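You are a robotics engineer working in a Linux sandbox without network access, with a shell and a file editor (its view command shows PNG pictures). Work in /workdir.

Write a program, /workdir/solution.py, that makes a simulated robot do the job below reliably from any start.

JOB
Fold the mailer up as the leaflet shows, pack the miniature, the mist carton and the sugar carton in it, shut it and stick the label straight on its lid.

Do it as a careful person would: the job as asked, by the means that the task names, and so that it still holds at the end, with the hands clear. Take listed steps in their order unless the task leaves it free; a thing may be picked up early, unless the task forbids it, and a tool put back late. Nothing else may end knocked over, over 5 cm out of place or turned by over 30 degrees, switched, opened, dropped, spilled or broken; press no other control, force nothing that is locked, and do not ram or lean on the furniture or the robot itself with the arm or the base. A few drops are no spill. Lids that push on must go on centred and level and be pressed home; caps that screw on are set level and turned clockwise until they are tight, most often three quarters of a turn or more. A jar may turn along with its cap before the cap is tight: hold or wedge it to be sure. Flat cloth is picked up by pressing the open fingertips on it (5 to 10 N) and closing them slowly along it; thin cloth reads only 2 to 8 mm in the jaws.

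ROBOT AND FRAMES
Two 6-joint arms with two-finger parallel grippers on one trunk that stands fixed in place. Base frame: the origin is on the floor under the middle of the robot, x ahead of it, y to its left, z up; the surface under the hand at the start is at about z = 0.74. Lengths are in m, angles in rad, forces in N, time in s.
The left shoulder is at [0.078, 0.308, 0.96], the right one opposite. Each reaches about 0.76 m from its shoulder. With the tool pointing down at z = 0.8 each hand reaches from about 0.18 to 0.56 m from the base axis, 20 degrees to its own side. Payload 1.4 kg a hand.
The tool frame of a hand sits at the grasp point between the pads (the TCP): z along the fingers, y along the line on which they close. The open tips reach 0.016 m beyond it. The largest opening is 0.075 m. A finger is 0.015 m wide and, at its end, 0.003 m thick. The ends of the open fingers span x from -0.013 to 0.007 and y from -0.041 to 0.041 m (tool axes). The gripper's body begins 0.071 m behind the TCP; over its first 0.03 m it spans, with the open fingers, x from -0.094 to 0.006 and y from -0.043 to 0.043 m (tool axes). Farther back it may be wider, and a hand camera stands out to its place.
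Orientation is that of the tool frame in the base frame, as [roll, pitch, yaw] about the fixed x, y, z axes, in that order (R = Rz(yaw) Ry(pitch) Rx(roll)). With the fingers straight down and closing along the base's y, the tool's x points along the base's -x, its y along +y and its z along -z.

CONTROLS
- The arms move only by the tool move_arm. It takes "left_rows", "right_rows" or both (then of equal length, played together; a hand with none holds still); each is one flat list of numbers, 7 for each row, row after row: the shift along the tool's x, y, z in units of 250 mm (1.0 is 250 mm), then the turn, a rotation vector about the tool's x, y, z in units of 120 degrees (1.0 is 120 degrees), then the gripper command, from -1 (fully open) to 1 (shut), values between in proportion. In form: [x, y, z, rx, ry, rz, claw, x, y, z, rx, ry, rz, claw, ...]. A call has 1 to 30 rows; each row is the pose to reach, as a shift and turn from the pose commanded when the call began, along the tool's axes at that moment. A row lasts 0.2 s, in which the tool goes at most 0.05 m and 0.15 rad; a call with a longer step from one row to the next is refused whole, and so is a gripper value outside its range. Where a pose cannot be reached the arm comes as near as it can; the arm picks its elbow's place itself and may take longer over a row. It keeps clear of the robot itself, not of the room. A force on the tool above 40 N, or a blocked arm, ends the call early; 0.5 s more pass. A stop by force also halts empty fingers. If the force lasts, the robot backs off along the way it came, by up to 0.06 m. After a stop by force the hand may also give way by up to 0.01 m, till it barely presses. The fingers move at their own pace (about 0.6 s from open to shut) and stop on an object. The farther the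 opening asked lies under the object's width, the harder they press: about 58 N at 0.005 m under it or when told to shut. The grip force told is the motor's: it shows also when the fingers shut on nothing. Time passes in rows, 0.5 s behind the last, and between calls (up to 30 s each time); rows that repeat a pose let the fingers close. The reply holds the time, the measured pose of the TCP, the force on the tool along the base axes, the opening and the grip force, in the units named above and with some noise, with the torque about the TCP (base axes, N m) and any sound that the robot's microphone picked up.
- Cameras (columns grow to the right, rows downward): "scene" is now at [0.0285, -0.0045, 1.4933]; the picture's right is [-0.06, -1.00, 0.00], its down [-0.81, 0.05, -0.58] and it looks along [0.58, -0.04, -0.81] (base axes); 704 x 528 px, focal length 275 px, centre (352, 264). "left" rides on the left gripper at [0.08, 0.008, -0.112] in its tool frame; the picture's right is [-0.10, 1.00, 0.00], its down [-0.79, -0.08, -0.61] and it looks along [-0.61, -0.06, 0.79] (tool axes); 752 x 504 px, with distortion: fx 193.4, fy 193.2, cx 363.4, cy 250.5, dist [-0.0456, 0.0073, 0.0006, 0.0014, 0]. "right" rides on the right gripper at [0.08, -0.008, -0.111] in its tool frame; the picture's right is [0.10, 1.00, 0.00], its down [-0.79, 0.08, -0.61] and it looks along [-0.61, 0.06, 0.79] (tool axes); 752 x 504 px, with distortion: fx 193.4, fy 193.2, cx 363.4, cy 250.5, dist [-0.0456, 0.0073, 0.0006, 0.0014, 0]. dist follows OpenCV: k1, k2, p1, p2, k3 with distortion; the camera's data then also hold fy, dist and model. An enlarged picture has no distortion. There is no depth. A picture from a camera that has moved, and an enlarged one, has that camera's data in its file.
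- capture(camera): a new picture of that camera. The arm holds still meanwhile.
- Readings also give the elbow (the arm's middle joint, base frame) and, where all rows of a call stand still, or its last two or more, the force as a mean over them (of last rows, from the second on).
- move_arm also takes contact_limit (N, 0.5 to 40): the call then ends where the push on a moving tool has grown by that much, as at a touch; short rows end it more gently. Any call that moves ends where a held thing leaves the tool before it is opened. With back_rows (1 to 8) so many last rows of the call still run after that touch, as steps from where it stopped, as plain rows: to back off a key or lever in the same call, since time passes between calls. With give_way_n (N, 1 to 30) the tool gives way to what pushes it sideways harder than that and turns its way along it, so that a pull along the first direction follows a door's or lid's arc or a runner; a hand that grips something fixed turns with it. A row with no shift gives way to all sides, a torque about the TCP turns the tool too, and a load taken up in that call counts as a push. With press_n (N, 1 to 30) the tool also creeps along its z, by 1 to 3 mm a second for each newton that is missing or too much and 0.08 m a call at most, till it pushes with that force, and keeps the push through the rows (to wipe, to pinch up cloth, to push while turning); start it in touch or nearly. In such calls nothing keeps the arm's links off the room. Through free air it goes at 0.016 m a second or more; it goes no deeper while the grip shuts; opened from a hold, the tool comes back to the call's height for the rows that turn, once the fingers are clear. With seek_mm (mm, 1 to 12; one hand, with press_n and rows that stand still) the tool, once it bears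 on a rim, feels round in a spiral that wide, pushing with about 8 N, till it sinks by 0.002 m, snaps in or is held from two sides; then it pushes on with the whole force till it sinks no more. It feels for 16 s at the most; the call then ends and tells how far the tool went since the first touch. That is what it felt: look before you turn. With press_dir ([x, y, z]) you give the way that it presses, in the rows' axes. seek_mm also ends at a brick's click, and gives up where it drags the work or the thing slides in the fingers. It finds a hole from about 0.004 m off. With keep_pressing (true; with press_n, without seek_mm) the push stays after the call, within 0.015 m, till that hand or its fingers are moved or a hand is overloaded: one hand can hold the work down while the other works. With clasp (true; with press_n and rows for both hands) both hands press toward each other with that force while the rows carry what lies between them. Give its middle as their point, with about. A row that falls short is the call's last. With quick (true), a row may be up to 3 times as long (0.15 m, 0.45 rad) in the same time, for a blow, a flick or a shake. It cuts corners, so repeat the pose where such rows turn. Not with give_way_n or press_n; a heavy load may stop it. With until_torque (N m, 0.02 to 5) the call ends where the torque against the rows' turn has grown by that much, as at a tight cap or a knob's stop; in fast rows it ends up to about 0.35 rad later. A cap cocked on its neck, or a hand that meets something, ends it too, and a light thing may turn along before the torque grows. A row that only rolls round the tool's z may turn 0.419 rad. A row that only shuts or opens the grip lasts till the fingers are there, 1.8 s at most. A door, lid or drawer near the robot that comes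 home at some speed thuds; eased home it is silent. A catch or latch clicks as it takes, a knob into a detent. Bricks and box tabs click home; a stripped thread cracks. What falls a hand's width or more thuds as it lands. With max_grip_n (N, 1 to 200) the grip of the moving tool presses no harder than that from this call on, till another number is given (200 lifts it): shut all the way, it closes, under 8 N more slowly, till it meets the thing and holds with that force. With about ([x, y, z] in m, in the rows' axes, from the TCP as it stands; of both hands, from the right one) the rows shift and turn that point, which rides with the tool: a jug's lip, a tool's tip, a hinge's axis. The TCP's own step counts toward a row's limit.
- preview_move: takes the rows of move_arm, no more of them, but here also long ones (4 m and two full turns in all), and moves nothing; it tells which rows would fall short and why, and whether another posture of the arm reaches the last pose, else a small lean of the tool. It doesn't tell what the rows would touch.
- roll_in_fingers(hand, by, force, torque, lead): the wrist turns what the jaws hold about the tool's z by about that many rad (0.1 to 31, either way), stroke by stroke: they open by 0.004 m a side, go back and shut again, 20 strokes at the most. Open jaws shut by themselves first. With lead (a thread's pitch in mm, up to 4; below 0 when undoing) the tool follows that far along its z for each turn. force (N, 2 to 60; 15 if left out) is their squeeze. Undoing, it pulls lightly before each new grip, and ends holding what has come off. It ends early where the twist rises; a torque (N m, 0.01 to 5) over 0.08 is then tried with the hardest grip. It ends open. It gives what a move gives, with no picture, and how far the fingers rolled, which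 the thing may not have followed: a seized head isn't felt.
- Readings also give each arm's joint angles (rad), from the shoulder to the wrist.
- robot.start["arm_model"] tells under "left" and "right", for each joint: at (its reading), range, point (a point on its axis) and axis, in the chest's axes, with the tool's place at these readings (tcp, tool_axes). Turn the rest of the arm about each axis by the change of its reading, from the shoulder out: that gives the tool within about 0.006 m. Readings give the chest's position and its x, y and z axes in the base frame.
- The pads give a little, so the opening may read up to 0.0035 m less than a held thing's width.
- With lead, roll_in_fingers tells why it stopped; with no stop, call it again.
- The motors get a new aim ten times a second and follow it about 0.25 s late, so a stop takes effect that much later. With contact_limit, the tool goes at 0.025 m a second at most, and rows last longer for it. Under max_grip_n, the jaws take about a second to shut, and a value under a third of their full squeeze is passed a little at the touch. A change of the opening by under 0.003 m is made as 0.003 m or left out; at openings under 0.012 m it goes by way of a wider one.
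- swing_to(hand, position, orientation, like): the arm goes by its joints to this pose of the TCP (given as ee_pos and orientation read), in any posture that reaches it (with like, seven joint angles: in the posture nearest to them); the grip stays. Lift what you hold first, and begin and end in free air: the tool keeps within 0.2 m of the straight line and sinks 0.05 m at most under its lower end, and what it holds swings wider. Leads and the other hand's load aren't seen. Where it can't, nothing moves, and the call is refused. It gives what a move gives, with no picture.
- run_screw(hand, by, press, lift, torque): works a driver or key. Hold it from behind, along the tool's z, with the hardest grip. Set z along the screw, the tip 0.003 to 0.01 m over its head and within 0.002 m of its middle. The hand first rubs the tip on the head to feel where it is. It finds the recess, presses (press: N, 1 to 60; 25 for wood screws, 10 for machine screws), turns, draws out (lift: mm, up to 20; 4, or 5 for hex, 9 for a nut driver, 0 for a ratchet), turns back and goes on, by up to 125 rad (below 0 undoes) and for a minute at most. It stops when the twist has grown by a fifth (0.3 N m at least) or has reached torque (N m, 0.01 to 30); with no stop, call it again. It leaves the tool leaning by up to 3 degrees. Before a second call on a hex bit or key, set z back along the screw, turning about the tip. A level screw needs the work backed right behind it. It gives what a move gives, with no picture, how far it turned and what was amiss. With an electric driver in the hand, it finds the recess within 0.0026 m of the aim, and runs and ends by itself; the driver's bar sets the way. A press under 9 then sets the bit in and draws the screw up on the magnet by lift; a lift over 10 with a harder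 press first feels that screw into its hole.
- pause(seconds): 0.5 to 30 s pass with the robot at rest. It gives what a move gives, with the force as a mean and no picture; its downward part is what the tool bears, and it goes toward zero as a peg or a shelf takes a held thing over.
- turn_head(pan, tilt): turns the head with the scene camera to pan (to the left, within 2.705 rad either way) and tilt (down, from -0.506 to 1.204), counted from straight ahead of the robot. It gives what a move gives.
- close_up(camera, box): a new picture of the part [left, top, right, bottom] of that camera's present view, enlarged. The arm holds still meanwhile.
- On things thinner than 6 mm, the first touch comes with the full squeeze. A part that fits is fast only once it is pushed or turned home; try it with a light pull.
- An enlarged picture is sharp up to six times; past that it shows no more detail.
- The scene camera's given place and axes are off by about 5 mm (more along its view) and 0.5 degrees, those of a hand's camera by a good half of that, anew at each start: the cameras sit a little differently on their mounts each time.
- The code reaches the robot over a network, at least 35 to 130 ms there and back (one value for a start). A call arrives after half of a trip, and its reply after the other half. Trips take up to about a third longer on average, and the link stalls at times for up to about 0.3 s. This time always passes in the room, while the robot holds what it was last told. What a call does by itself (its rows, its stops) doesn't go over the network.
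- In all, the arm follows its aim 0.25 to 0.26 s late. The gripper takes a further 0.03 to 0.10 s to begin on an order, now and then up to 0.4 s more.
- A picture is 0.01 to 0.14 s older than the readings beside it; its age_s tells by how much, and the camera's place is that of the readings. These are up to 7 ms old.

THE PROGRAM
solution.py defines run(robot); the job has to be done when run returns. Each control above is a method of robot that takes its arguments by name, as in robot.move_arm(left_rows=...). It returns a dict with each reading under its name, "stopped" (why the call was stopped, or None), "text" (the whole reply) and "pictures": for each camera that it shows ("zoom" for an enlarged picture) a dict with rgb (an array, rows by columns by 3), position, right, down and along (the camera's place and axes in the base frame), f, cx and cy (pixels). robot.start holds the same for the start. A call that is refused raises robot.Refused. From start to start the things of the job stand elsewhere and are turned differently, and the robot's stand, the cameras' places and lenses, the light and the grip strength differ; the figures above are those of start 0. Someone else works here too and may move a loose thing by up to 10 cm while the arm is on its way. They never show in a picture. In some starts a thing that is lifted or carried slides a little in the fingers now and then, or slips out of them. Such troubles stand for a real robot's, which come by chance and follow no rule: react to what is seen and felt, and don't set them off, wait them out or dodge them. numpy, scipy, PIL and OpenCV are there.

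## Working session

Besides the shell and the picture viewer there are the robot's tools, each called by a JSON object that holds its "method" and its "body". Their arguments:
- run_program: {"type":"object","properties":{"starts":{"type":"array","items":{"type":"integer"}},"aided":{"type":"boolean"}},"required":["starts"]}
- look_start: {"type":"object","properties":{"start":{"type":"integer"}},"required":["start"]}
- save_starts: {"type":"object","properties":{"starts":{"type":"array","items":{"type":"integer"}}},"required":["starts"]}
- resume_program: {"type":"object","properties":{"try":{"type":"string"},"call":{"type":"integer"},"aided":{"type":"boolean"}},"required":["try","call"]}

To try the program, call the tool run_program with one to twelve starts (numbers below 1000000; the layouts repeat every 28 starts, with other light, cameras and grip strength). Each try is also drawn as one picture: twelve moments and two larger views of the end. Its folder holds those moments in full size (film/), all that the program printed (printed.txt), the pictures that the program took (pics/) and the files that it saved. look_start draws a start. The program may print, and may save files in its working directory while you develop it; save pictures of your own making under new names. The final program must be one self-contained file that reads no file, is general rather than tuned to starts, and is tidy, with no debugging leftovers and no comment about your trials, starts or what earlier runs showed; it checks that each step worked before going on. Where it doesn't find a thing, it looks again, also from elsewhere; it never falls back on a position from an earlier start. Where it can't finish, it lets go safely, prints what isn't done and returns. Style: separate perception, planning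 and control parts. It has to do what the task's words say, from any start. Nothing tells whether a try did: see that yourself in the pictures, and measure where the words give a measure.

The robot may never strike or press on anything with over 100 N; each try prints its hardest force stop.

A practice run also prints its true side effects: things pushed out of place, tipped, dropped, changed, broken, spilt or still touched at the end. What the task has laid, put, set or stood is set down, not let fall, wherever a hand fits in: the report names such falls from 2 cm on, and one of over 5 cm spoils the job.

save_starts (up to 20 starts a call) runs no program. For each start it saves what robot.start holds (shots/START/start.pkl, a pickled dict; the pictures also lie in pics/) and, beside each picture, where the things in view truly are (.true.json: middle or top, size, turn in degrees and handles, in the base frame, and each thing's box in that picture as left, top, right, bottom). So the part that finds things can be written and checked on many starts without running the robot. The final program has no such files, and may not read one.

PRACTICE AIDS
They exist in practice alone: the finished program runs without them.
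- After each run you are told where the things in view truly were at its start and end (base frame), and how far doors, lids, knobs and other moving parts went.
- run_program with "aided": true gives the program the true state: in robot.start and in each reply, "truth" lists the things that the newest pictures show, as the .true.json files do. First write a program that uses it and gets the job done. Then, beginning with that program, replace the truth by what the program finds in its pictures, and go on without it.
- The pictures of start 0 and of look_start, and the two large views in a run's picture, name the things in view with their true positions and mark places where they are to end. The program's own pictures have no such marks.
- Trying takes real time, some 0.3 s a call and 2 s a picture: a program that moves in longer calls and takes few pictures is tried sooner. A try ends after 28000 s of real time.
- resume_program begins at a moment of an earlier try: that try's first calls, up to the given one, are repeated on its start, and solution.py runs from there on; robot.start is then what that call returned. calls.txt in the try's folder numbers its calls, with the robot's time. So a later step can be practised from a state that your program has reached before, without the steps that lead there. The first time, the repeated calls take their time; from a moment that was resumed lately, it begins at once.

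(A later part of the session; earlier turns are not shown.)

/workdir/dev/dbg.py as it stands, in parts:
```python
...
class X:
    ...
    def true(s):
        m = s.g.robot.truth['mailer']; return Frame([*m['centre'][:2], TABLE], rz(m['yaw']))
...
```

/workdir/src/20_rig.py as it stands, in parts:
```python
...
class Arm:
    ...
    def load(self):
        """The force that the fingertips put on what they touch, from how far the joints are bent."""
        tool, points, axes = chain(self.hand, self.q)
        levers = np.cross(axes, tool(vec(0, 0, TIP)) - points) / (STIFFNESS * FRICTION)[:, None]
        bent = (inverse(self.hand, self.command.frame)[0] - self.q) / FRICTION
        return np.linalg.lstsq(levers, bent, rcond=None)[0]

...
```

```bash
cd /workdir && cat src/10_see.py dev/dbg.py dev/chk.py dev/off.py dev/mk.sh dev/show.sh dev/mont.py
```

```text
# ----------------------------------------------------------------------------------------------
# Perception
# ----------------------------------------------------------------------------------------------

class View:
    """A picture and the frame (right, down, along) of the camera that took it."""

    def __init__(self, picture):
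        self.rgb = np.ascontiguousarray(picture['rgb'])
        axes = np.array([picture['right'], picture['down'], picture['along']], float).T
        self.frame = Frame(picture['position'], Rotation.from_matrix(axes).as_matrix())
        self.f = vec(picture['f'], picture.get('fy', picture['f']))
        self.centre = vec(picture['cx'], picture['cy'])
        self.dist = picture.get('dist')
        self.size = vec(self.rgb.shape[1], self.rgb.shape[0])
        smooth = cv2.GaussianBlur(self.rgb.astype(np.float32), (0, 0), 0.8) + 4
        self.log = np.log(smooth)
        self.light = smooth.mean(2)
        self.brown = self.log @ np.float32([1, -0.7, -0.3])

    def project(self, points, frame=None):
        frame = frame or self.frame
        d = (np.asarray(points) - frame.p) @ frame.R
        depth = np.maximum(d[..., 2], 1e-3)
        x, y = d[..., 0] / depth, d[..., 1] / depth
        if self.dist is not None:
            k1, k2, p1, p2, _ = self.dist
            r2 = np.minimum(x * x + y * y, 9.)
            s = 1 + k1 * r2 + k2 * r2 * r2
            x, y = x * s + 2 * p1 * x * y + p2 * (r2 + 2 * x * x), y * s + p1 * (r2 + 2 * y * y) + 2 * p2 * x * y
        return np.stack([x, y], -1) * self.f + self.centre

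    def shows(self, pixels, border=5):
        return np.all((pixels > border) & (pixels < self.size - border), -1)

    def sample(self, image, pixels):
        return map_coordinates(image, [pixels[..., 1], pixels[..., 0]], order=1, mode='nearest')

    def rectified(self, image, plane, xs, ys):
        """The image as it lies on a plane's x-y grid (rows follow ys), and where the picture covers it."""
        grid = np.stack([*np.meshgrid(xs, ys), np.zeros((len(ys), len(xs)))], -1)
        pixels = self.project(plane(grid)).astype(np.float32)
        return cv2.remap(image, pixels[..., 0], pixels[..., 1], cv2.INTER_LINEAR), self.shows(pixels, 1)


class Edges:
    """Places in a picture where the card ends, searched for across the expected outline."""

    def __init__(self, view, frame, points, normals, reach):
        pixels = view.project(points, frame)
        tangent = view.project(points + 1e-4 * np.cross([0, 0, 1], normals), frame) - pixels
        across = tangent[:, ::-1] * [1, -1] / np.maximum(np.linalg.norm(tangent, axis=1), 1e-9)[:, None]
        across *= np.sign(np.sum(across * (view.project(points + 1e-4 * normals, frame) - pixels), 1))[:, None]
        steps = np.arange(-reach - 2, reach + 2.1, 0.5)
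        probes = pixels[:, None] + steps[None, :, None] * across[:, None]
        brown, light = view.sample(view.brown, probes), view.sample(view.light, probes)
        drop = sum(brown[:, k:k - 8] - brown[:, 8 - k:len(steps) - k] for k in range(3)) / 3
        drop[(light[:, :-8] < 50) | (light[:, 8:] < 60)] = 0
        ahead = (points - frame.p) @ frame.R[:, 2] > 0.35 * np.linalg.norm(points - frame.p, axis=1)
        self.keep = ahead & view.shows(pixels) & (drop.max(1) > 0.05)
        self.view, self.points, self.across = view, points[self.keep], across[self.keep]
        self.found = (pixels + steps[4:-4][drop.argmax(1)][:, None] * across)[self.keep]

    def misfit(self, frame):
        return np.sum((self.view.project(self.points, frame) - self.found) * self.across, 1)


def blank_edges(view, frame, blank, reach):
    points, normals = along_outline(OUTLINE, 0.004)
    points, normals = blank(points), normals @ blank.R.T
    facing = np.sum((frame.p - points) * normals, 1) > 0
    points[:, 2] = np.where(facing, TABLE + CARD / 2, TABLE + CARD)
    return Edges(view, frame, points, normals, reach)


def fit_camera(view, frame, blank, reaches, free=np.eye(6), spread=(.03, .2)):
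    """Move a camera's frame (along the given freedoms) till the blank's outline lies on its edges."""
    x = np.zeros(free.shape[1])
    weight = 1 / np.repeat(spread, 3)
    for reach in reaches:
        edges = blank_edges(view, frame.nudged(free @ x), blank, reach)
        x = least_squares(lambda v: np.r_[edges.misfit(frame.nudged(free @ v)), weight * (free @ v)], x,
                          loss='cauchy', f_scale=max(0.7, reach / 5), x_scale=0.01, xtol=1e-4, ftol=1e-4).x
    frame = frame.nudged(free @ x)
    return frame, edges, int(np.sum(np.abs(edges.misfit(frame)) < 1.2))


def search_blank(view):
    """The blank's rough place and turn, by trying its outline everywhere on the table."""
    cell = 0.005
    xs, ys = np.arange(-0.15, 1.0, cell), np.arange(-0.7, 0.7, cell)
    plane = Frame([0, 0, TABLE + CARD])
    brown, seen = view.rectified(view.brown, plane, xs, ys)
    light, _ = view.rectified(view.light, plane, xs, ys)
    brown = cv2.GaussianBlur(brown, (0, 0), 1.2)
    slopes = np.dstack(np.gradient(brown)[::-1])
    slopes /= np.linalg.norm(slopes, axis=2, keepdims=True) + 0.01
    slopes *= cv2.erode((seen & (light > 55)).astype(np.uint8), np.ones((3, 3)))[..., None]
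    points, normals = along_outline(OUTLINE, 0.004)
    half, best = 60, (-np.inf, None)
    for yaw in range(0, 360, 3):
        template = np.zeros((2 * half + 1, 2 * half + 1, 2), np.float32)
        cells = np.round(points @ rz(yaw).T / cell).astype(int) + half
        np.add.at(template, (cells[:, 1], cells[:, 0]), -(normals @ rz(yaw).T)[:, :2])
        _, score, _, (i, j) = cv2.minMaxLoc(cv2.matchTemplate(slopes.astype(np.float32), template, cv2.TM_CCORR))
        if score > best[0]:
            best = (score, Frame([xs[i + half], ys[j + half], TABLE], rz(yaw)))
    return best[1], best[0] / len(points)


def fit_blank(view, blank, reaches=(14, 8, 5, 3)):
    """The blank's frame, refined by sliding and turning it on the table."""
    frame, _, hits = fit_camera(view, view.frame, blank, reaches, np.eye(6)[:, [0, 1, 5]])
    return view.frame @ frame.inverse() @ blank, hits


def fit_arm(model, sights):
    """Set an arm's model so that all of its camera's sights of the blank agree."""
    def misfit(x):
        parts = [0.5 * edges.misfit(model.camera(q, mount, x)) for q, mount, edges in sights]
        parts = [e / np.sqrt(1 + np.abs(e) / 3) * np.sqrt(40 / len(e)) for e in parts]
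        return np.concatenate(parts + [x / model.SPREAD])

    model.x = least_squares(misfit, model.x, x_scale=model.SPREAD, xtol=1e-4, ftol=1e-4).x


import pickle
np.set_printoptions(precision=4, suppress=True, linewidth=170)
LOG = []



class Spy:
    """Counts calls, and logs pictures and truth."""
    def __init__(self, robot):
        self.r = robot; self.start = robot.start; self.Refused = robot.Refused; self.n = globals().get('CALL0', 0); self.truth = {}
    def __getattr__(self, name):
        def call(**kw):
            rep = getattr(self.r, name)(**kw); self.n += 1
            txt = rep.get('text', '')
            if name == 'move_arm' and (globals().get('VERB') or any(w in txt.lower() for w in ('short', 'sound', 'click', 'microphone', 'heard'))):
                print(f'#{self.n} TEXT', ' / '.join(l for l in txt.split('\n') if not l.startswith(('left_', 'right_', 'chest', 'head', 't:')))[:420])
            if rep.get('truth'):
                self.truth = {t['name'].replace('mailer ', ''): t for t in rep['truth']}
            return rep
        return call


def angles(g, tag=''):
    T = g.robot.truth
    m = T.get('mailer', {})
    print(f'#{g.robot.n} t={g.reply["t"]}', tag, m.get('centre'), m.get('yaw'), m.get('tilt'), ' '.join(f"{''.join(w[0] for w in k.split())}={t['now']:.0f}" for k, t in sorted(T.items()) if 'now' in t and abs(t['now']) > 0.5))


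def tell(g, h, tag='', F=None):
    a = g.arms[h]; F = (F or Frame()).inverse()
    print(f'#{g.robot.n}', tag, h[0], 'tip', np.round(F(a.tool(vec(0, 0, TIP))) * 1000, 1), 'err', np.round(F.R @ (a.tool(vec(0, 0, TIP)) - a.aim.frame(vec(0, 0, TIP))) * 1000, 1),
          'L', np.round(F.R @ a.load, 1), 'w', a.width)


def keep(g, **extra):
    """Store the state for a resume from this call."""
    st = dict(arms={h: dict(x=a.model.x, lash=a.lash, lead=a.lead, goal=a.goal, command=(a.command.frame.p, a.command.frame.R, a.command.width), aim=(a.aim.frame.p, a.aim.frame.R, a.aim.width, a.aim.push)) for h, a in g.arms.items()},
              eye=(g.eye_error.p, g.eye_error.R), n=g.robot.n, reply={k: v for k, v in g.reply.items() if k not in ('pictures', 'truth', 'text')},
              extra={k: (('F', v.p, v.R) if isinstance(v, Frame) else v) for k, v in extra.items()})
    pickle.dump(st, open(f'state{g.robot.n}.pkl', 'wb'))
    print('kept', g.robot.n)


def restore(robot):
    st = pickle.loads(STATE)
    r = Spy(robot); r.n = st['n']; r.start = st['reply']
    g = Rig(r)
    for h, s in st['arms'].items():
        a = g.arms[h]; a.model.x, a.lash, a.lead, a.goal = s['x'], s['lash'], s['lead'], s['goal']
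        a.command = Aim(Frame(*s['command'][:2]), s['command'][2]); a.aim = Aim(Frame(*s['aim'][:2]), *s['aim'][2:])
    g.eye_error = Frame(*st['eye'])
    g.look()
    return g, {k: (Frame(v[1], v[2]) if isinstance(v, tuple) and v and v[0] == 'F' else v) for k, v in st['extra'].items()}


def tipaim(P, z, xh, w=0., push=(0, 0, 0), finger=0):
    """Fingertip at P (mm), fingers along z, tool x near xh."""
    z = unit(z); x = unit(np.asarray(xh, float) - z * (z @ xh)); R = np.array([x, np.cross(z, x), z]).T
    return Aim(Frame(np.asarray(P, float) / 1000 - R @ vec(0, finger * (w / 2 + 0.0015), TIP), R), w, push)
def sd(d): return np.sin(np.radians(d))
def cd(d): return np.cos(np.radians(d))
def snap(g, B, tag='', at=(0, 40, 20), size=0.42):
    v = g.look(B(mm(*at)), size); angles(g, tag); return v


def tellf(g, h, tag, F, finger):
    a = g.arms[h]; F = F.inverse(); o = vec(0, finger * (a.width / 2 + 0.0015), TIP); o2 = vec(0, finger * (a.aim.width / 2 + 0.0015), TIP)
    print(f'#{g.robot.n}', tag, h[0], 'tip', np.round(F(a.tool(o)) * 1000, 1), 'aim', np.round(F(a.aim.frame(o2)) * 1000, 1), 'L', np.round(F.R @ a.load, 1), 'w', a.width)


def tip(hand, P, lean=(0, 0), x=270, w=0., push=(0, 0, 0), finger=None):
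    """Left-hand wording, mirrored for the right."""
    m = vec(SIDE[hand], 1, 1)
    z = unit(m * [np.tan(np.radians(lean[0])), np.tan(np.radians(lean[1])), -1]); xh = m * [cd(x), sd(x), 0]
    y = unit(np.cross(z, xh)); R = np.array([np.cross(y, z), y, z]).T
    f = 0 if finger is None else np.sign(y @ (m * finger))
    return Aim(Frame(m * mm(*P) - R @ vec(0, f * (w / 1000 / 2 + 0.0015), TIP), R), w / 1000, m * push)


def tt(g, h, tag, F, finger=None):
    a = g.arms[h]; f = 0 if finger is None else np.sign(a.tool.R[:, 1] @ F.R @ (vec(SIDE[h], 1, 1) * finger)); F = F.inverse()
    o = vec(0, f * (a.width / 2 + 0.0015), TIP); o2 = vec(0, f * (a.aim.width / 2 + 0.0015), TIP)
    r = lambda v: ','.join(f'{x:.0f}' for x in v)
    print(f'  {tag} {h[0]} tip {r(F(a.tool(o)) * 1000)} aim {r(F(a.aim.frame(o2)) * 1000)} L {np.round(F.R @ a.load, 1)} w {a.width * 1000:.1f}')


_HV = {}
def hzoom(g, h, p, r=30, name=None):
    if h not in _HV:
        v, mount = g.hand_view(h); _HV[h] = (v, mount)
    v, mount = _HV[h]; u = v.project(np.asarray(p, float), mount)
    rgb = g.robot.close_up(camera=h, box=[int(u[0] - r * 1.5), int(u[1] - r), int(u[0] + r * 1.5), int(u[1] + r)])['pictures']['zoom']['rgb']
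    if name: cv2.imwrite(name + '.png', cv2.cvtColor(np.ascontiguousarray(rgb), cv2.COLOR_RGB2BGR))
    return rgb
def ang(g, *names):
    T = g.robot.truth
    return [round(T[n]['now']) if n in T else None for n in names]


class X:
    """Experiment helper."""
    def __init__(s, robot):
        s.g, s.st = restore(robot); s.B = s.st['blank']; s.C = s.st.get('C') or s.B @ s.true().inverse()
    def true(s):
        m = s.g.robot.truth['mailer']; return Frame([*m['centre'][:2], TABLE], rz(m['yaw']))
    def go(s, speed=0.1, **k): s.g.move(speed=speed, **{h: [a.carried(s.B) if a else None for a in v] for h, v in k.items()})
    def tgo(s, speed=0.1, **k):
        try: s.go(speed, **k)
        except Trouble as e: print('   !!', str(e)[:110])
    def drive(s, h, aims, most=8, speed=0.06): s.g.drive(h, [a.carried(s.B) for a in aims], most, speed)
    def S(s, *n, at=(0, 40, 30), size=0.45):
        s.g.look(s.B(mm(*at)), size); m = s.g.robot.truth['mailer']; c = (s.B.inverse() @ s.C)(m['centre']) * 1000
        short = {''.join(w[0] for w in k.split()): t for k, t in s.g.robot.truth.items() if 'now' in t}
        return ' '.join(f"{k}={t['now']:.0f}" for k, t in sorted(short.items()) if abs(t['now']) > 0.7) + f" |box {c[0]:.0f},{c[1]:.0f},{c[2]:.0f} {wrap(m['yaw'] - s.B.yaw):.0f} t{m['tilt']}"
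    def now(s, h, d=None):
        a = s.g.arms[h]; B = s.B
        f = 0 if d is None else np.sign(a.tool.R[:, 1] @ B.R @ (vec(SIDE[h], 1, 1) * d)); p = B.inverse()(a.tool(vec(0, f * (a.width / 2 + .0015), TIP))) * 1000; L = B.R.T @ a.load
        return f'{h[0]}({p[0]:.0f},{p[1]:.0f},{p[2]:.1f} L {L[0]:.1f},{L[1]:.1f},{L[2]:.1f} w{a.width * 1000:.0f})'
    def keep(s, **k): keep(s.g, blank=s.B, C=s.C, **k)
    def sync(s):
        s.S(); s.B = s.C @ s.true()
    def lift(s, h, crease, r, y, top=60, N=3.5, T=1., verbose=True):
        D = (-1, 0, 0)
        def A(a, out=0., n=N, t=T, up=0.):
            rr = r + 1.5 + out
            return tip(h, (-crease - rr * cd(a) - 1. * sd(a), y, 1.5 + rr * sd(a) - 1. * cd(a) + up), (8, 0), 270, 40, n * vec(cd(a), 0, -sd(a)) + t * vec(sd(a), 0, cd(a)), finger=D)
        s.go(**{h: [A(0, 6, 0, 0, 100), A(0, 6, 0, 0, 10)]}); s.g.settle(h)
        s.go(0.03, **{h: [A(0, 6, 0, 0)]})
        s.go(0.02, **{h: [A(0, 0, 0, 0), A(0, 0, 1, 0), A(0, 0, N, 0)]}); print('touch', s.now(h, D))
        for a in np.arange(6, top + 1, 6):
            s.go(0.03, **{h: [A(b) for b in (a - 3, a)]})
            if verbose: print(a, s.now(h, D), s.S())
        s.go(0.04, **{h: [A(top, 0, 0, 0), A(top - 15, 0, 0, 0), A(top - 25, 15, 0, 0)]}); print('free', s.S())
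from scipy.spatial import cKDTree
def panel_dist(M,name,pts):
    loc=M.place(name).inverse()(pts); poly=PANELS[name][3][:,:2]
    a=poly; b=np.roll(poly,-1,0); d=b-a
    t=np.clip(((loc[:,None,:2]-a)*d).sum(2)/(d*d).sum(1),0,1)
    e=np.linalg.norm(loc[:,None,:2]-a-t[...,None]*d,axis=2).min(1)
    x,y=loc[:,0:1],loc[:,1:2]
    ins=(((a[:,1]>y)!=(b[:,1]>y))&(x<a[:,0]+(y-a[:,1])*d[:,0]/np.where(d[:,1]==0,1e-9,d[:,1]))).sum(1)%2==1
    return np.hypot(np.where(ins,0,e),loc[:,2]-0.0015)-0.0015
def arm_pts(h,aim):
    q,room=inverse(h,aim.frame); _,P,ax=chain(h,q); out=[]
    for a,b,r in ((P[1],P[2],.04),(P[2],P[3],.033),(P[3],P[4],.03),(P[4],P[4]+SIDE[h]*ax[4]*0.085,.03)):
        for s in np.linspace(0,1,8): out.append((*(a+s*(b-a)),r))
    return np.array(out),room,q
def allpts(aim): 
    f,r=hand_points(aim.width); return aim.frame(np.vstack([f,r]))
def hands_gap(al,ar):
    L=np.vstack([np.c_[allpts(al),np.zeros(len(allpts(al)))],arm_pts('left',al)[0]]); R=np.vstack([np.c_[allpts(ar),np.zeros(len(allpts(ar)))],arm_pts('right',ar)[0]])
    from scipy.spatial.distance import cdist
    return (cdist(L[:,:3],R[:,:3])-L[:,3:]-R[:,3]).min()
def plat(h,a):
    P=np.vstack([np.c_[allpts(a),np.zeros(len(allpts(a)))],arm_pts(h,a)[0][12:]])
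    d=np.c_[P[:,0]-0.15,P[:,2]-0.865]
    return (np.where(d.max(1)>0,np.linalg.norm(np.maximum(d,0),axis=1),d.max(1))-P[:,3]).min()
def report(M,tag='',near=6,**aims):
    s=tag
    for h,a in aims.items():
        q,room=inverse(h,a.frame); p=allpts(a); f,r=hand_points(a.width); hi=np.r_[f[:,2]<TIP-0.012,np.ones(len(r),bool)]
        s+=f' | {h[0]} room {room:.2f}'+(f'(J{np.argmin(np.minimum(q-Q_LO,Q_HI-q))+1})' if room<0.15 else '')+f' tbl {(p[hi,2].min()-TABLE)*1000:.0f}'
        if plat(h,cmd(h,a))<0.05: s+=f' PLAT {plat(h,cmd(h,a))*1000:.0f}'
        for n in PANELS:
            d=panel_dist(M,n,p[hi]).min()*1000
            if d<near: s+=f' {n}:{d:.0f}'
    if len(aims)==2: s+=f' | gap {hands_gap(aims["left"],aims["right"])*1000:.0f} cmd {hands_gap(cmd("left",aims["left"]),cmd("right",aims["right"]))*1000:.0f}'
    print(s)
def draw(M,aims,views=((0,90),(0,0),(90,0)),scale=1000,size=420,out='pics/m.png',centre=(0,30,70)):
    ims=[]
    for az,el in views:
        R=(M.frame.R@rz(az)@rx(90-el)); c=M.frame(mm(*centre)); im=np.full((size,size,3),255,np.uint8)
        def pr(p): q=(p-c)@R; return np.round(np.c_[size/2+q[:,0]*scale,size/2-q[:,1]*scale]).astype(np.int32)
        for n in PANELS: cv2.polylines(im,[pr(M.outline(n))],True,(40,90,150),1,cv2.LINE_AA)
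        for a,col in zip(aims,((200,60,0),(0,130,0),(0,0,200),(150,0,150))):
            for u in pr(allpts(a)): cv2.circle(im,tuple(u),1,col,-1)
        ims.append(im)
    return np.hstack(ims)
def cmd(h,a):
    q=inverse(h,a.frame)[0]; tool,P,ax=chain(h,q); return Aim(forward(h,q+np.cross(ax,tool(vec(0,0,TIP))-P)@a.push/STIFFNESS),a.width)
import sys,os,glob,json,time
for f in sorted(glob.glob('/workdir/src/*.py'))+['/workdir/dev/dbg.py']: exec(compile(open(f).read(),f,'exec'))
sys.path.insert(0,'/workdir/dev')
from mont import mont
def lastrun(): return sorted(glob.glob('/workdir/runs/*'))[-1]
def bgr(v): return cv2.cvtColor(v.rgb,cv2.COLOR_RGB2BGR)
def loadview(png):
    j=json.load(open(png[:-4]+'.json')); j['rgb']=cv2.cvtColor(cv2.imread(png),cv2.COLOR_BGR2RGB); return View(j)
def truth(i):
    T={}
    for c in ['scene','right','left']:
        for t in json.load(open(f'/workdir/shots/{i}/pics/000_{c}.true.json'))['things']: T[t['name']]=t
    return T
def dots(im,uv,col=(0,0,255),r=1):
    for u in np.atleast_2d(uv):
        if np.abs(u).max()<3000: cv2.circle(im,tuple(np.round(u*8).astype(int)),r*8,col,-1,cv2.LINE_AA,3)
exec(open('/workdir/dev/chk.py').read())
#!/bin/bash
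# usage: mk.sh main.py [state.pkl]
cd /workdir; cat src/*.py dev/dbg.py $1 > solution.py
if [ -n "$2" ]; then python3 -c "print('\nSTATE =', repr(open('$2','rb').read()))" >> solution.py; fi
python3 -m py_compile solution.py
#!/bin/bash
cd /workdir; d=$(ls -d runs/* | tail -1); echo $d $(date +%T); cat $d/printed.txt | cut -c1-${1:-200}; ls $d/pics | grep png | sed 's/.png//' | tr '\n' ' '
import sys,cv2,numpy as np
def mont(files,cols,out='pics/m.png',w=None,crop=None):
    ims=[]
    for f in files:
        im=cv2.imread(f) if isinstance(f,str) else f
        if crop: im=im[crop[1]:crop[3],crop[0]:crop[2]]
        if w: im=cv2.resize(im,(w,int(im.shape[0]*w/im.shape[1])),interpolation=cv2.INTER_AREA)
        im=im.copy()
        if isinstance(f,str): cv2.putText(im,f.split('/')[-1][:-4],(4,16),0,0.5,(0,255,255),1)
        ims.append(im)
    H=max(i.shape[0] for i in ims);W=max(i.shape[1] for i in ims)
    rows=(len(ims)+cols-1)//cols
    o=np.zeros((rows*H,cols*W,3),np.uint8)
    for k,i in enumerate(ims): o[k//cols*H:k//cols*H+i.shape[0],k%cols*W:k%cols*W+i.shape[1]]=i
    cv2.imwrite(out,o)
if __name__=='__main__':
    mont(sys.argv[3:],int(sys.argv[1]),w=int(sys.argv[2]) or None)
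```

```bash
cd /workdir && for f in e3 e10 e11 e12 e13 p13 e14; do echo "# --- $f"; cat dev/$f.py; done; cat /tmp/t.py; ls runs | tail -15; ls shots/5 shots/5/pics
```

```text
# --- e3

def run(robot):
    g = Rig(Spy(robot))
    g.move(speed=0.2, left=[parked('left')], right=[parked('right')])
    g.robot.turn_head(pan=0., tilt=1.1)
    blank, view = find_blank(g)
    frame, _, hits = fit_camera(view, view.frame, blank, (3, 2), spread=(.005, .01))
    print(blank.p, blank.yaw, hits, frame.p - view.frame.p)
    g.eye_error = frame @ view.frame.inverse()
    for h in HANDS: calibrate(g, blank, h)
    keep(g, blank=blank)
    for h in HANDS:
        s=SIDE[h]
        for P,R in ((vec(0.40,-0.045+s*0.03,TABLE+CARD),DOWN),(vec(0.36,-0.045+s*0.18,TABLE),rx(-s*45)@DOWN)):
            def at(z): return Aim(Frame(P+vec(0,0,z)-R[:,2]*TIP,R),0.)
            g.move(**{h:[at(0.12),at(0.03)]}); tell(g,h,'above')
            g.settle(h); tell(g,h,'settled')
            for z in (0.012,0.006,0.0,-0.005,-0.01,-0.02,-0.03):
                g.move(speed=0.04,**{h:[at(z)]}); tell(g,h,z); print('    ',np.round(1000*(inverse(h,g.arms[h].command.frame)[0]-g.arms[h].q)), g.reply[h+'_moment'])
            g.move(**{h:[at(0.12)]})
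        g.move(**{h:[parked(h)]})
# --- e10

def run(robot):
    x = X(robot); g = x.g
    def H(z,push=(0,0,0)): return tip('right',(30,0,z),(20,0),270,push=push)
    x.go(right=[H(140),H(15)]); x.go(0.03, right=[H(3), H(3,(0, 0, -20))])
    x.lift('left',90,42,-76,top=42,N=5)
    Z=(0,0,-1)
    def U(X,y,z=0.5,w=30): return tip('left',(X,y,z),(55,0),270,w,finger=Z)
    x.go(left=[U(-150,-80,50),U(-150,-80,8)]); x.go(0.04,left=[U(-142,-80),U(-120,-80)]); print('under',x.now('left',Z),x.S())
    x.keep()
    def V(X,y,z=0.5): return tip('left',(X,y,z),(45,40),310,0,finger=Z)
    x.go(0.05,left=[U(-110,-88),V(-105,-90)]);  print('turned',x.now('left',Z),x.S())
    x.go(0.05,left=[V(-70,-97)]); print('wall',x.now('left',Z),x.S())
    x.go(0.05,left=[V(-40,-97)]); print('wall',x.now('left',Z),x.S())
    x.keep()
    def P(a,r=52,off=3.5): return V(-40,-46.5-r*cd(a)-off*sd(a),1.5+r*sd(a)-off*cd(a))
    last=0
    for b in (15,30,45,60,75,90):
        x.drive('left',[P(c) for c in np.linspace(last,b,3)[1:]],10); x.drive('left',[P(b)],10); last=b; print(b,x.now('left',Z),x.S())
    x.go(0.08,left=[P(b) for b in (90,70,50,30,15)]); print('free',x.now('left',Z),x.S())
    x.keep()
# --- e11

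def run(robot):
    x = X(robot); g = x.g
    Z=(0,0,-1)
    def H(z,p=(30,0),l=(20,0),f=0): return tip('right',(*p,z),l,270,push=(0,0,-f))
    x.go(right=[H(3),H(20),H(20,(55,28),(30,0))]); x.go(0.04,right=[H(3,(55,28),(30,0)),H(3,(55,28),(30,0),20)])
    def V(X,y,z=2): return tip('left',(X,y,z),(40,27),295,0)
    x.go(left=[V(-130,-110,70),V(-65,-122,40),V(-65,-120,8)]); g.settle('left')
    x.go(0.05,left=[V(-62,-102,8)]); print('wall',x.now('left'),x.S())
    def P(a,r=54,off=5): return V(-62,-46.5-r*cd(a)-off*sd(a),1.5+r*sd(a)-off*cd(a))
    last=20
    for b in (35,50,65,80,95,110,125,140,155,170,178):
        x.drive('left',[P(c) for c in np.linspace(last,b,3)[1:]],12); x.drive('left',[P(b)],12); last=b; print(b,x.now('left'),x.S())
        if b==110: x.keep()
    x.go(0.08,left=[P(b) for b in (178,160,140,120,100,80,65)]); print('free',x.now('left'),x.S())
    x.keep()
# --- e12

def run(robot):
    x = X(robot); g = x.g; L=g.arms['left']; R=g.arms['right']
    g.move(0.08,left=[L.aim.pushing((0,0,0)).shifted(vec(-.03,.02,.03)),L.aim.pushing((0,0,0)).shifted(vec(-.02,.03,.08))]); x.sync(); print('free',x.S())
    def H(z,f=0,p=(-70,10)): return tip('right',(*p,z),(25,0),270,push=(0,0,-f))
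    x.go(right=[R.aim.pushing((0,0,0)).carried(x.B.inverse()),H(30,0,(50,20)),H(20)]); x.go(0.04,right=[H(3),H(3,12)])
    def E(e,w=0,up=0,f=90): 
        M=Mailer(Frame(),{'front':f,'front earL':e}); p=M.place('front earL')(mm(-90-25,-46.5-42,1.5))*1000
        return tip('left',p+[0,0,up],(0,0),min(360-e,340),w)
    x.go(left=[E(0,40,70,83),E(0,40,0,83)]); x.go(0.06,left=[E(0,10,0,86),E(20,0)]); print('grip',x.now('left'),x.S())
    for e in (60,100,140,160):
        x.go(0.08,left=[E(b) for b in np.linspace(e-30,e,4)]); print(e,x.now('left'),x.S(),g.reply['left_moment'])
    g.robot.pause(seconds=25)
    x.go(0.1,left=[E(b) for b in (145,130,115,100,88)]+[E(88,25),E(88,25,60)]); print('free',x.S())
    x.keep()
    def W(z,w=0,f=0,y=-46.5): return tip('right',(-45,y,z),(15,0),180,w,push=(0,0,-f))
    g.move(0.08,right=[R.aim.pushing((0,0,0)),R.aim.pushing((0,0,0)).shifted(vec(0,0,.11))]); 
    x.go(left=[tip('left',(-230,0,120),(30,0),270)],right=[W(110,50,0,-55)]); x.go(right=[W(38,50,0,-55)]); x.go(0.05,right=[W(38,10,0,-50),W(38,0)]); print('held',x.now('right'),x.S())
    x.keep()
    x.go(0.06,right=[W(38+35)]); print('raised',x.now('right'),x.S())
    def U(X,z,l=50): return tip('left',(X,-20,z),(l,0),270)
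    x.go(left=[U(-250,40),U(-250,8)]); x.go(0.05,left=[U(-215,8)]); print('under',x.now('left'),x.S())
    x.go(0.05,left=[U(-212,30)],right=[W(38),W(38,0,10)]); print('down',x.now('left'),x.now('right'),x.S())
    x.keep()
# --- e13
def W(z,w=0,f=0,y=-46.5,X=-62): return tip('right',(X,y,z),(25,10),180,w,push=(0,0,-f))
def up(a,r=112,off=5):
    return tip('left',(-93.3-r*cd(a)-off*sd(a),-15,1.5+r*sd(a)-off*cd(a)),(np.interp(a,(30,90),(50,30)),np.interp(a,(0,90),(0,15))),270)
def over(b,r=45,off=4):
    """b: how far top+inner are folded together (0..180); outer wall upright."""
    f=Mailer(Frame(),dict(outerL=90,topL=b/2,innerL=b/2)).place('innerL'); return f(mm(-167.3-r,-15,1.5-off))*1000
def Bf(b,w,l,r=45,off=3,F=0): 
    return tip('left',over(b,r,off),l,270,w,finger=(1,0,0),push=F*vec(cd(b),0,-sd(b)))

def run(robot):
    global VERB
    x = X(robot); g = x.g; L=g.arms['left']; R=g.arms['right']
    x.go(0.06,right=[tip('right',(-45,-46.5,38),(15,0),180,18),W(40,18),W(40,0)]); g.robot.pause(seconds=0.5); x.sync(); print('held',x.now('right'),x.S())
    x.go(0.06,right=[W(40+35)])
    def U(X,z,l=50): return tip('left',(X,-20,z),(l,0),270)
    x.go(left=[U(-250,40),U(-250,8)]); x.go(0.05,left=[U(-215,8)])
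    x.go(0.05,left=[U(-212,30)],right=[W(40),W(40,0,12)]); print('down',x.now('left'),x.now('right'),x.S())
    for a in (45,70,90):
        x.go(0.08,left=[up(b) for b in np.linspace(a-24,a,4)]); print(a,x.now('left'),x.S())
    x.keep()
    B=(1,0,0)
    for b,w,l in ((0,0,(30,15)),(25,0,(25,20)),(50,0,(20,20)),(75,0,(10,20)),(90,0,(0,20)),(90,75,(0,20)),(105,70,(0,20)),(120,62,(0,20)),(135,52,(0,20)),(150,40,(0,20)),(165,26,(0,20)),(178,14,(0,20)),(180,0,(0,20))):
        A=Bf(b,w,l,F=1.2)
        if w==0 and b==180: A=tip('left',(-89.9,-15,24),l,270,0)
        x.go(0.05,left=[A]); print(b,x.now('left',B),x.S())
        if (b,w)==(90,75): x.keep()
    x.go(0.08,left=[tip('left',(-89.9,-15,24),l,270,30),tip('left',(-89.9,-45,110),l,270,30)]); print('free',x.S())
    x.go(0.08,right=[W(40),W(40,50,0,-55),W(110,50,0,-55)]); print('free',x.S(at=(-40,0,30),size=0.25))
    x.keep()
# --- p13
def W(z,w=0,f=0,y=-46.5,X=-62): return tip('right',(X,y,z),(25,0),180,w,push=(0,0,-f))
def up(a,r=112,off=5):
    return tip('left',(-93.3-r*cd(a)-off*sd(a),-15,1.5+r*sd(a)-off*cd(a)),(np.interp(a,(30,90),(50,30)),np.interp(a,(0,90),(0,15))),270)
def over(b,r=45,off=4):
    """b: how far top+inner are folded together (0..180); outer wall upright."""
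    f=Mailer(Frame(),dict(outerL=90,topL=b/2,innerL=b/2)).place('innerL'); return f(mm(-167.3-r,-15,1.5-off))*1000
def Bf(b,w,l,r=45,off=3,F=0): 
    return tip('left',over(b,r,off),l,270,w,finger=(1,0,0),push=F*vec(cd(b),0,-sd(b)))
# --- e14
def W(z,w=0,f=0,y=-46.5,X=-62): return tip('right',(X,y,z),(25,0),180,w,push=(0,0,-f))
def up(a,r=112,off=5):
    return tip('left',(-93.3-r*cd(a)-off*sd(a),-15,1.5+r*sd(a)-off*cd(a)),(np.interp(a,(30,90),(50,30)),np.interp(a,(0,90),(0,15))),270)
def over(b,r=45,off=4):
    """b: how far top+inner are folded together (0..180); outer wall upright."""
    f=Mailer(Frame(),dict(outerL=90,topL=b/2,innerL=b/2)).place('innerL'); return f(mm(-167.3-r,-15,1.5-off))*1000
def Bf(b,w,l,r=45,off=3,F=0): 
    return tip('left',over(b,r,off),l,270,w,finger=(1,0,0),push=F*vec(cd(b),0,-sd(b)))

def run(robot):
    x = X(robot); g = x.g; L=g.arms['left']; R=g.arms['right']
    x.go(left=[tip('left',(-92,-45,110),(0,20),270,24)],right=[W(40)]); x.sync()
    def H(z,f=0): return tip('left',(-40,10,z),(25,0),270,push=(0,0,-f))
    x.go(left=[H(110),H(15)]); x.go(0.04,left=[H(3),H(3,15)])
    def WA(a,w=0): return W(40,w).carried(Mailer(Frame(),dict(front=a)).place('front')@Mailer(Frame(),dict(front=90)).place('front').inverse())
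    for a in (90,83,76,69,62,55):
        x.tgo(0.05,right=[WA(a)]); print(a,x.now('right'),g.reply['right_moment'],x.S())
    x.tgo(0.05,right=[WA(62,40)]); print('free',x.S())
    for a in (70,80,90):
        x.tgo(0.05,right=[WA(a)]); print(a,x.now('right'),g.reply['right_moment'],x.S())
    x.tgo(0.05,right=[WA(85,40)]); print('free',x.S(at=(-40,0,30),size=0.25))
exec(open('/workdir/dev/off.py').read())
def Bx(x,y=0): return Frame([x,y,TABLE],rz(-90))
O=Frame()
def on(panel,P,**a): return Mailer(O,a).place(panel)(mm(*P))*1000
def rep(B,ang_,tag,near=5,**k): report(Mailer(B,ang_),tag,near=near,**{h:a.carried(B) for h,a in k.items()})
B=Bx(0.42)
print('S3')
H=tip('right',(-55,28,3),(25,0),270,push=(0,0,-20))
for l,d in (((25,32),175),((35,30),165)):
  for a in (15,60,110,145):
    rep(B,{'front':a,'front earL':10},f'{l} {a}',left=tip('left',on('front',(-45,-100,-3),front=a),l,d,push=(3 if a<140 else 8)*vec(0,sd(a),cd(a))),right=H)
print('S5')
B=Bx(0.37)
H=tip('right',(-55,-5,3),(25,15),270,push=(0,0,-16))
def G(a,e=35): return tip('left',(-82.4-38*cd(e),162,1.5+38*sd(e)),(90-e,0),270).carried(Mailer(O,dict(back=a)).place('back'))
for a in (0,20,45,70,90): rep(B,{'front':86,'back':a,'wingL':35},f'wing {a}',left=G(a),right=H)
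for a in (20,45,70,100): rep(B,{'front':86,'back':a,'wingL':15},f'flap {a}',left=tip('left',on('flap',(-62,218,-8),back=a),(50,15),285,push=vec(0,-sd(a),cd(a))),right=H)
H=tip('right',(-190,0,3),(0,0),270,70,push=(0,0,-20))
for a in (55,100,120,143): rep(B,{'front':86,'back':a,'wingL':15},f'flap {a}',left=tip('left',on('flap',(-55,212,-6),back=a),(45,10),280,push=2*vec(0,-sd(a),cd(a))),right=H)
024_start5
025_start5
026_start5
027_start5
028_start5
029_start5
030_start5
031_start5
032_start5
033_start5
034_start5
035_start5
036_start5
037_start5
038_start5
shots/5:
pics
start.pkl

shots/5/pics:
000_left.json
000_left.png
000_left.true.json
000_right.json
000_right.png
000_right.true.json
000_scene.json
000_scene.png
000_scene.true.json
```

View /workdir/start0/pics/000_scene.png

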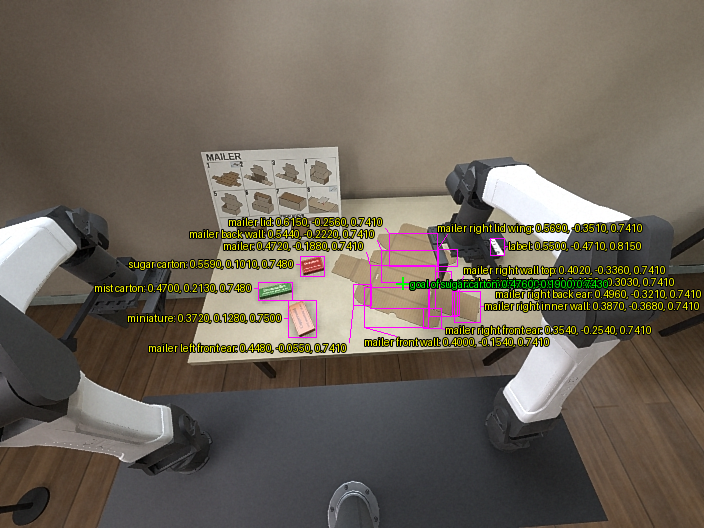

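```bash
cd /workdir && ls pics runs/001_start5 runs/001_start5/pics runs/037_start5 runs/037_start5/pics; python3 -c "
import json
t=json.load(open('shots/5/pics/000_scene.true.json'))
for k in t: 
    if k!='things': print(k,t[k])
for x in t['things']: print(x)
"
```

```text
pics:
all.png
blank.png
blank_raw.png
m.png

runs/037_start5:
calls.txt
film
film.png
pics
printed.txt
solution.py
state306.pkl

runs/037_start5/pics:
314_zoom.json
314_zoom.png
315_scene.json
315_scene.png
318_zoom.json
318_zoom.png
321_zoom.json
321_zoom.png
324_zoom.json
324_zoom.png
327_zoom.json
327_zoom.png
330_zoom.json
330_zoom.png
333_zoom.json
333_zoom.png
336_zoom.json
336_zoom.png
340_zoom.json
340_zoom.png
343_zoom.json
343_zoom.png
346_zoom.json
346_zoom.png
time_s 0.0
{'name': 'mailer', 'centre': [0.425, -0.045, 0.741], 'size': [0.186, 0.093, 0.003], 'yaw': -96.0, 'tilt': 0, 'foot_top_z': [0.74, 0.743], 'box': [325, 222, 389, 252]}
{'name': 'miniature', 'centre': [0.374, 0.265, 0.75], 'size': [0.098, 0.048, 0.02], 'yaw': -5.0, 'tilt': 0, 'foot_top_z': [0.74, 0.76], 'box': [238, 241, 263, 275]}
{'name': 'mailer inside', 'top': [0.429, -0.046, 0.743], 'size': [0.142, 0.066], 'yaw': -96.0}
{'name': 'mist carton', 'centre': [0.59, 0.196, 0.748], 'size': [0.098, 0.03, 0.017], 'yaw': -11.0, 'tilt': 0, 'foot_top_z': [0.74, 0.757], 'box': [269, 180, 286, 209]}
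{'name': 'sugar carton', 'centre': [0.428, 0.373, 0.748], 'size': [0.07, 0.05, 0.016], 'yaw': 153.0, 'tilt': 0, 'foot_top_z': [0.74, 0.756], 'box': [200, 230, 230, 257]}
{'name': 'label', 'centre': [0.407, -0.37, 0.815], 'size': [0.048, 0.066, 0.0], 'yaw': -101.0, 'tilt': 0, 'foot_top_z': [0.815, 0.816], 'box': [467, 211, 486, 233]}
{'name': 'label feeder', 'centre': [0.456, -0.38, 0.777], 'size': [0.12, 0.118, 0.075], 'yaw': -101.0, 'tilt': 0, 'foot_top_z': [0.74, 0.815], 'box': [446, 189, 498, 237]}
{'name': 'mailer right inner wall', 'centre': [0.405, -0.244, 0.741], 'handles': [[0.403, -0.269, 0.741]], 'moves': 'turns', 'axis': [-1.0, 0.1, 0.0], 'pivot': [0.408, -0.212, 0.741], 'now': -0.0, 'shut_open': [90.0, 0.0], 'box': [413, 225, 437, 251]}
{'name': 'mailer right wall top', 'centre': [0.409, -0.208, 0.741], 'moves': 'turns', 'axis': [-1.0, 0.1, 0.0], 'pivot': [0.409, -0.205, 0.741], 'now': -0.0, 'shut_open': [90.0, 0.0], 'box': [411, 225, 415, 251]}
{'name': 'mailer right front ear', 'centre': [0.336, -0.147, 0.741], 'handles': [[0.338, -0.162, 0.741]], 'moves': 'turns', 'axis': [-1.0, 0.1, 0.0], 'pivot': [0.336, -0.127, 0.741], 'now': -0.0, 'shut_open': [90.0, 0.0], 'box': [388, 252, 404, 272]}
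{'name': 'mailer right outer wall', 'centre': [0.412, -0.172, 0.741], 'moves': 'turns', 'axis': [-1.0, 0.1, 0.0], 'pivot': [0.416, -0.138, 0.741], 'now': -0.0, 'shut_open': [90.0, 0.0], 'box': [389, 223, 413, 253]}
{'name': 'mailer right back ear', 'centre': [0.492, -0.163, 0.741], 'handles': [[0.487, -0.176, 0.741]], 'moves': 'turns', 'axis': [-1.0, 0.1, 0.0], 'pivot': [0.496, -0.143, 0.741], 'now': 0.0, 'shut_open': [90.0, 0.0], 'box': [387, 206, 401, 223]}ls: cannot access 'runs/001_start5': No such file or directory
ls: cannot access 'runs/001_start5/pics': No such file or directory
```

```bash
cd /workdir && cut -c1-220 runs/037_start5/printed.txt; echo; cut -c1-220 runs/038_start5/printed.txt; echo; cut -c1-200 runs/036_start5/printed.txt; tail -3 runs/037_start5/calls.txt | cut -c1-200; python3 -c "
import pickle
s=pickle.load(open('shots/5/start.pkl','rb')); print(s.keys()); print(s['text'][:1500])"
```

```text
w14 l(-79,-17,15.9 L -1.3,0.9,-1.7 w15) fw=90 lfe=89 liw=101 low=90 lwt=72 rfe=-14 |box 0,0,1 -0 t0
   !! a move was stopped (stopped in row 1 (left hand): the held thing left the tool; the commanded pose is now the 
w11 l(-84,-17,13.0 L 0.0,0.0,0.0 w11) fw=90 lfe=89 liw=100 low=90 lwt=79 rfe=-14 |box 0,0,2 -0 t0
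#284 TEXT left joints allow a turn about the tool's z of: [1.396, -1.396] / heard: click
push l(-90,-15,12.7 L -2.9,-0.0,1.8 w12) fw=90 lfe=89 liw=100 low=90 lwt=80 rfe=-14 |box -3,1,3 -0 t0
push down l(-90,-17,9.1 L -2.8,1.1,-6.5 w12) fw=90 lfe=89 liw=100 low=90 lwt=80 rfe=-14 |box -4,-0,2 1 t0
shut l(-88,-18,10.0 L 0.1,-0.3,-0.1 w8) fw=90 lfe=90 liw=100 low=90 lwt=80 rfe=-14 |box -4,-0,2 1 t0
press l(-88,-22,5.1 L -0.5,-0.5,-18.6 w8) fw=90 lfe=90 liw=100 low=90 lwt=80 rfe=-14 |box -4,-0,2 1 t0
tilt in l(-84,-14,16.9 L -0.8,0.1,2.7 w9) fw=90 lfe=90 liw=98 low=90 lwt=82 rfe=-14 row=2 |box -0,3,5 -0 t2
tilt out l(-91,-17,12.1 L 2.3,-0.3,0.1 w9) fw=90 lfe=89 liw=103 low=90 lwt=78 rfe=-14 |box -7,-1,4 2 t2
back l(-89,-15,10.6 L -0.2,-0.5,1.0 w8) fw=90 lfe=90 liw=100 low=90 lwt=81 rfe=-14 |box -4,2,4 1 t1
open l(-79,-16,11.4 L -0.1,-0.3,0.2 w24) fw=90 lbe=1 lfe=89 liw=99 low=90 lwt=81 rfe=-14 |box -4,2,4 1 t1
kept 306

90 r(63,-49,60.9 L -3.7,2.1,-12.3 w3) [0.53, 0.0, 0.11] bw=2 fw=90 lbe=7 lfe=89 liw=85 low=90 lwt=95 rfe=-14 |box 8,-4,14 1 t8
83 r(62,-53,60.0 L -4.1,4.9,-14.2 w3) [0.38, 0.49, 0.46] bw=2 fw=85 lbe=7 lfe=89 liw=85 low=90 lwt=95 rfe=-14 |box 7,-5,14 1 t8
76 r(63,-58,58.0 L -5.8,8.7,-19.0 w4) [0.29, 1.16, 0.34] bw=2 fw=83 lbe=4 lfe=89 liw=85 low=90 lwt=94 rfe=-14 |box 9,-7,13 -1 t7
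69 r(63,-64,54.8 L -6.5,12.1,-19.9 w5) [0.85, 1.47, 0.46] bw=2 fw=82 lbe=1 lfe=89 liw=87 low=90 lwt=93 rfe=-14 |box 10,-10,13 -3 t6
62 r(64,-66,50.0 L -2.4,7.5,-6.6 w7) [0.94, 1.58, 0.74] bw=2 fw=81 lbe=1 lfe=89 liw=88 low=89 lwt=91 rfe=-14 |box 9,-11,12 -3 t6
55 r(63,-65,43.8 L 3.3,-4.3,9.8 w10) [0.83, 1.7, 0.69] bw=2 fw=81 lbe=1 lfe=89 liw=90 low=89 lwt=89 rfe=-14 |box 7,-10,9 -2 t7
free fw=81 lbe=1 lfe=89 liw=91 low=89 lwt=89 rfe=-14 |box -0,-8,2 -0 t0
70 r(45,-59,56.3 L -3.0,7.7,-14.6 w4) [-0.03, 0.54, 0.22] fw=81 lbe=1 lfe=89 liw=91 low=89 lwt=89 rfe=-14 |box 0,-7,2 -0 t0
80 r(46,-58,57.3 L -0.0,3.4,-8.8 w2) [-0.06, 0.21, 0.0] fw=81 lbe=1 lfe=89 liw=91 low=90 lwt=89 rfe=-14 |box 0,-6,2 1 t0
90 r(46,-49,60.0 L 0.9,1.5,-5.5 w2) [0.09, -0.02, 0.04] fw=89 lbe=1 lfe=89 liw=91 low=90 lwt=89 rfe=-14 |box 1,-5,3 2 t1
free fw=89 lbe=1 lfe=89 liw=91 low=90 lwt=89 rfe=-14 |box -1,-5,2 1 t0

160 l(-69,-19,20.2 L -0.9,1.6,-4.7 w30) fw=90 lfe=89 liw=66 low=89 lwt=96 rfe=-14 |box 0,0,2 -0 t0
165 l(-69,-19,19.4 L -1.3,1.6,-4.5 w26) fw=90 lfe=89 liw=66 low=89 lwt=96 rfe=-14 |box 0,0,2 -0 t0
168 l(-72,-18,19.2 L -1.3,1.7,-4.6 w22) fw=90 lfe=90 liw=98 low=90 lwt=73 rfe=-14 |box 0,0,1 -0 t0
172 l(-76,-17,16.3 L -1.2,1.6,-4.5 w20) fw=90 lfe=89 liw=93 low=89 lwt=77 rfe=-14 |box 0,0,1 -0 t0
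kept 275
open l(-68,-17,17.1 L -0.9,-0.2,1.0 w36) fw=90 lfe=89 liw=86 low=89 lwt=77 rfe=-14 |box 0,0,2 -0 t0
kept 280
304 266.7 s preview_move
305 267.7 s move_arm
306 267.8 s close_up
dict_keys(['stopped', 'text', 't', 'left_ee_pos', 'left_orientation', 'left_contact_force', 'left_moment', 'left_gripper_width', 'left_gripper_force', 'left_joint angles', 'left_elbow', 'right_ee_pos', 'right_orientation', 'right_contact_force', 'right_moment', 'right_gripper_width', 'right_gripper_force', 'right_joint angles', 'right_elbow', 'chest position', 'chest axes', 'head pan, tilt', 'pictures', 'arm_model'])
t: 0.0
left_ee_pos: [0.303, 0.5513, 0.9583]
left_orientation: [3.128, 0.002, -3.14]
left_contact_force: [0.0, 0.3, 0.5]
left_moment: [0.04, -0.02, -0.02]
left_gripper_width: 0.0751
left_gripper_force: 0.1
left_joint angles: [-0.716, 0.417, 0.0, 1.405, 1.309, 1.58, -0.716]
left_elbow: [0.1559, 0.383, 1.2009]
right_ee_pos: [0.2786, -0.4393, 1.0052]
right_orientation: [-3.131, 0.0, 3.138]
right_contact_force: [-0.9, 0.0, 0.6]
right_moment: [0.0, -0.07, 0.0]
right_gripper_width: 0.0751
right_gripper_force: 0.0
right_joint angles: [-0.482, 0.096, 0.0, 1.627, 1.415, 1.58, -0.48]
right_elbow: [0.1, -0.321, 1.223]
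chest position: [0.0, 0.0, 0.9598]
chest axes: [[1.0, -0.0004, 0.0], [0.0004, 1.0, 0.0], [0.0, 0.0, 1.0]]
head pan, tilt: [-0.072, 1.157]
```

```bash
cd /workdir && ls runs | head -8; ls runs/00[1-3]*/pics | head -40
```

```text
002_start0
003_start5
004_start5
005_start5
006_start5
007_start5
008_start5
009_start5
runs/002_start0/pics:
000_left.json
000_left.png
000_right.json
000_right.png
000_scene.json
000_scene.png
001_zoom.json
001_zoom.png
002_zoom.json
002_zoom.png
003_zoom.json
003_zoom.png
004_zoom.json
004_zoom.png
005_zoom.json
005_zoom.png
006_zoom.json
006_zoom.png
007_zoom.json
007_zoom.png
008_zoom.json
008_zoom.png
009_zoom.json
009_zoom.png
010_zoom.json
010_zoom.png

runs/003_start5/pics:
000_left.json
000_left.png
000_right.json
000_right.png
000_scene.json
000_scene.png
002_scene.json
002_scene.png
004_right.json
004_right.png
006_right.json
```

```bash
cd /workdir && python3 dev/mont.py 4 300 runs/002_start0/pics/0*_zoom.png && python3 -c "
import cv2; print(cv2.imread('pics/m.png').shape)"
```

```text
(675, 1200, 3)
```

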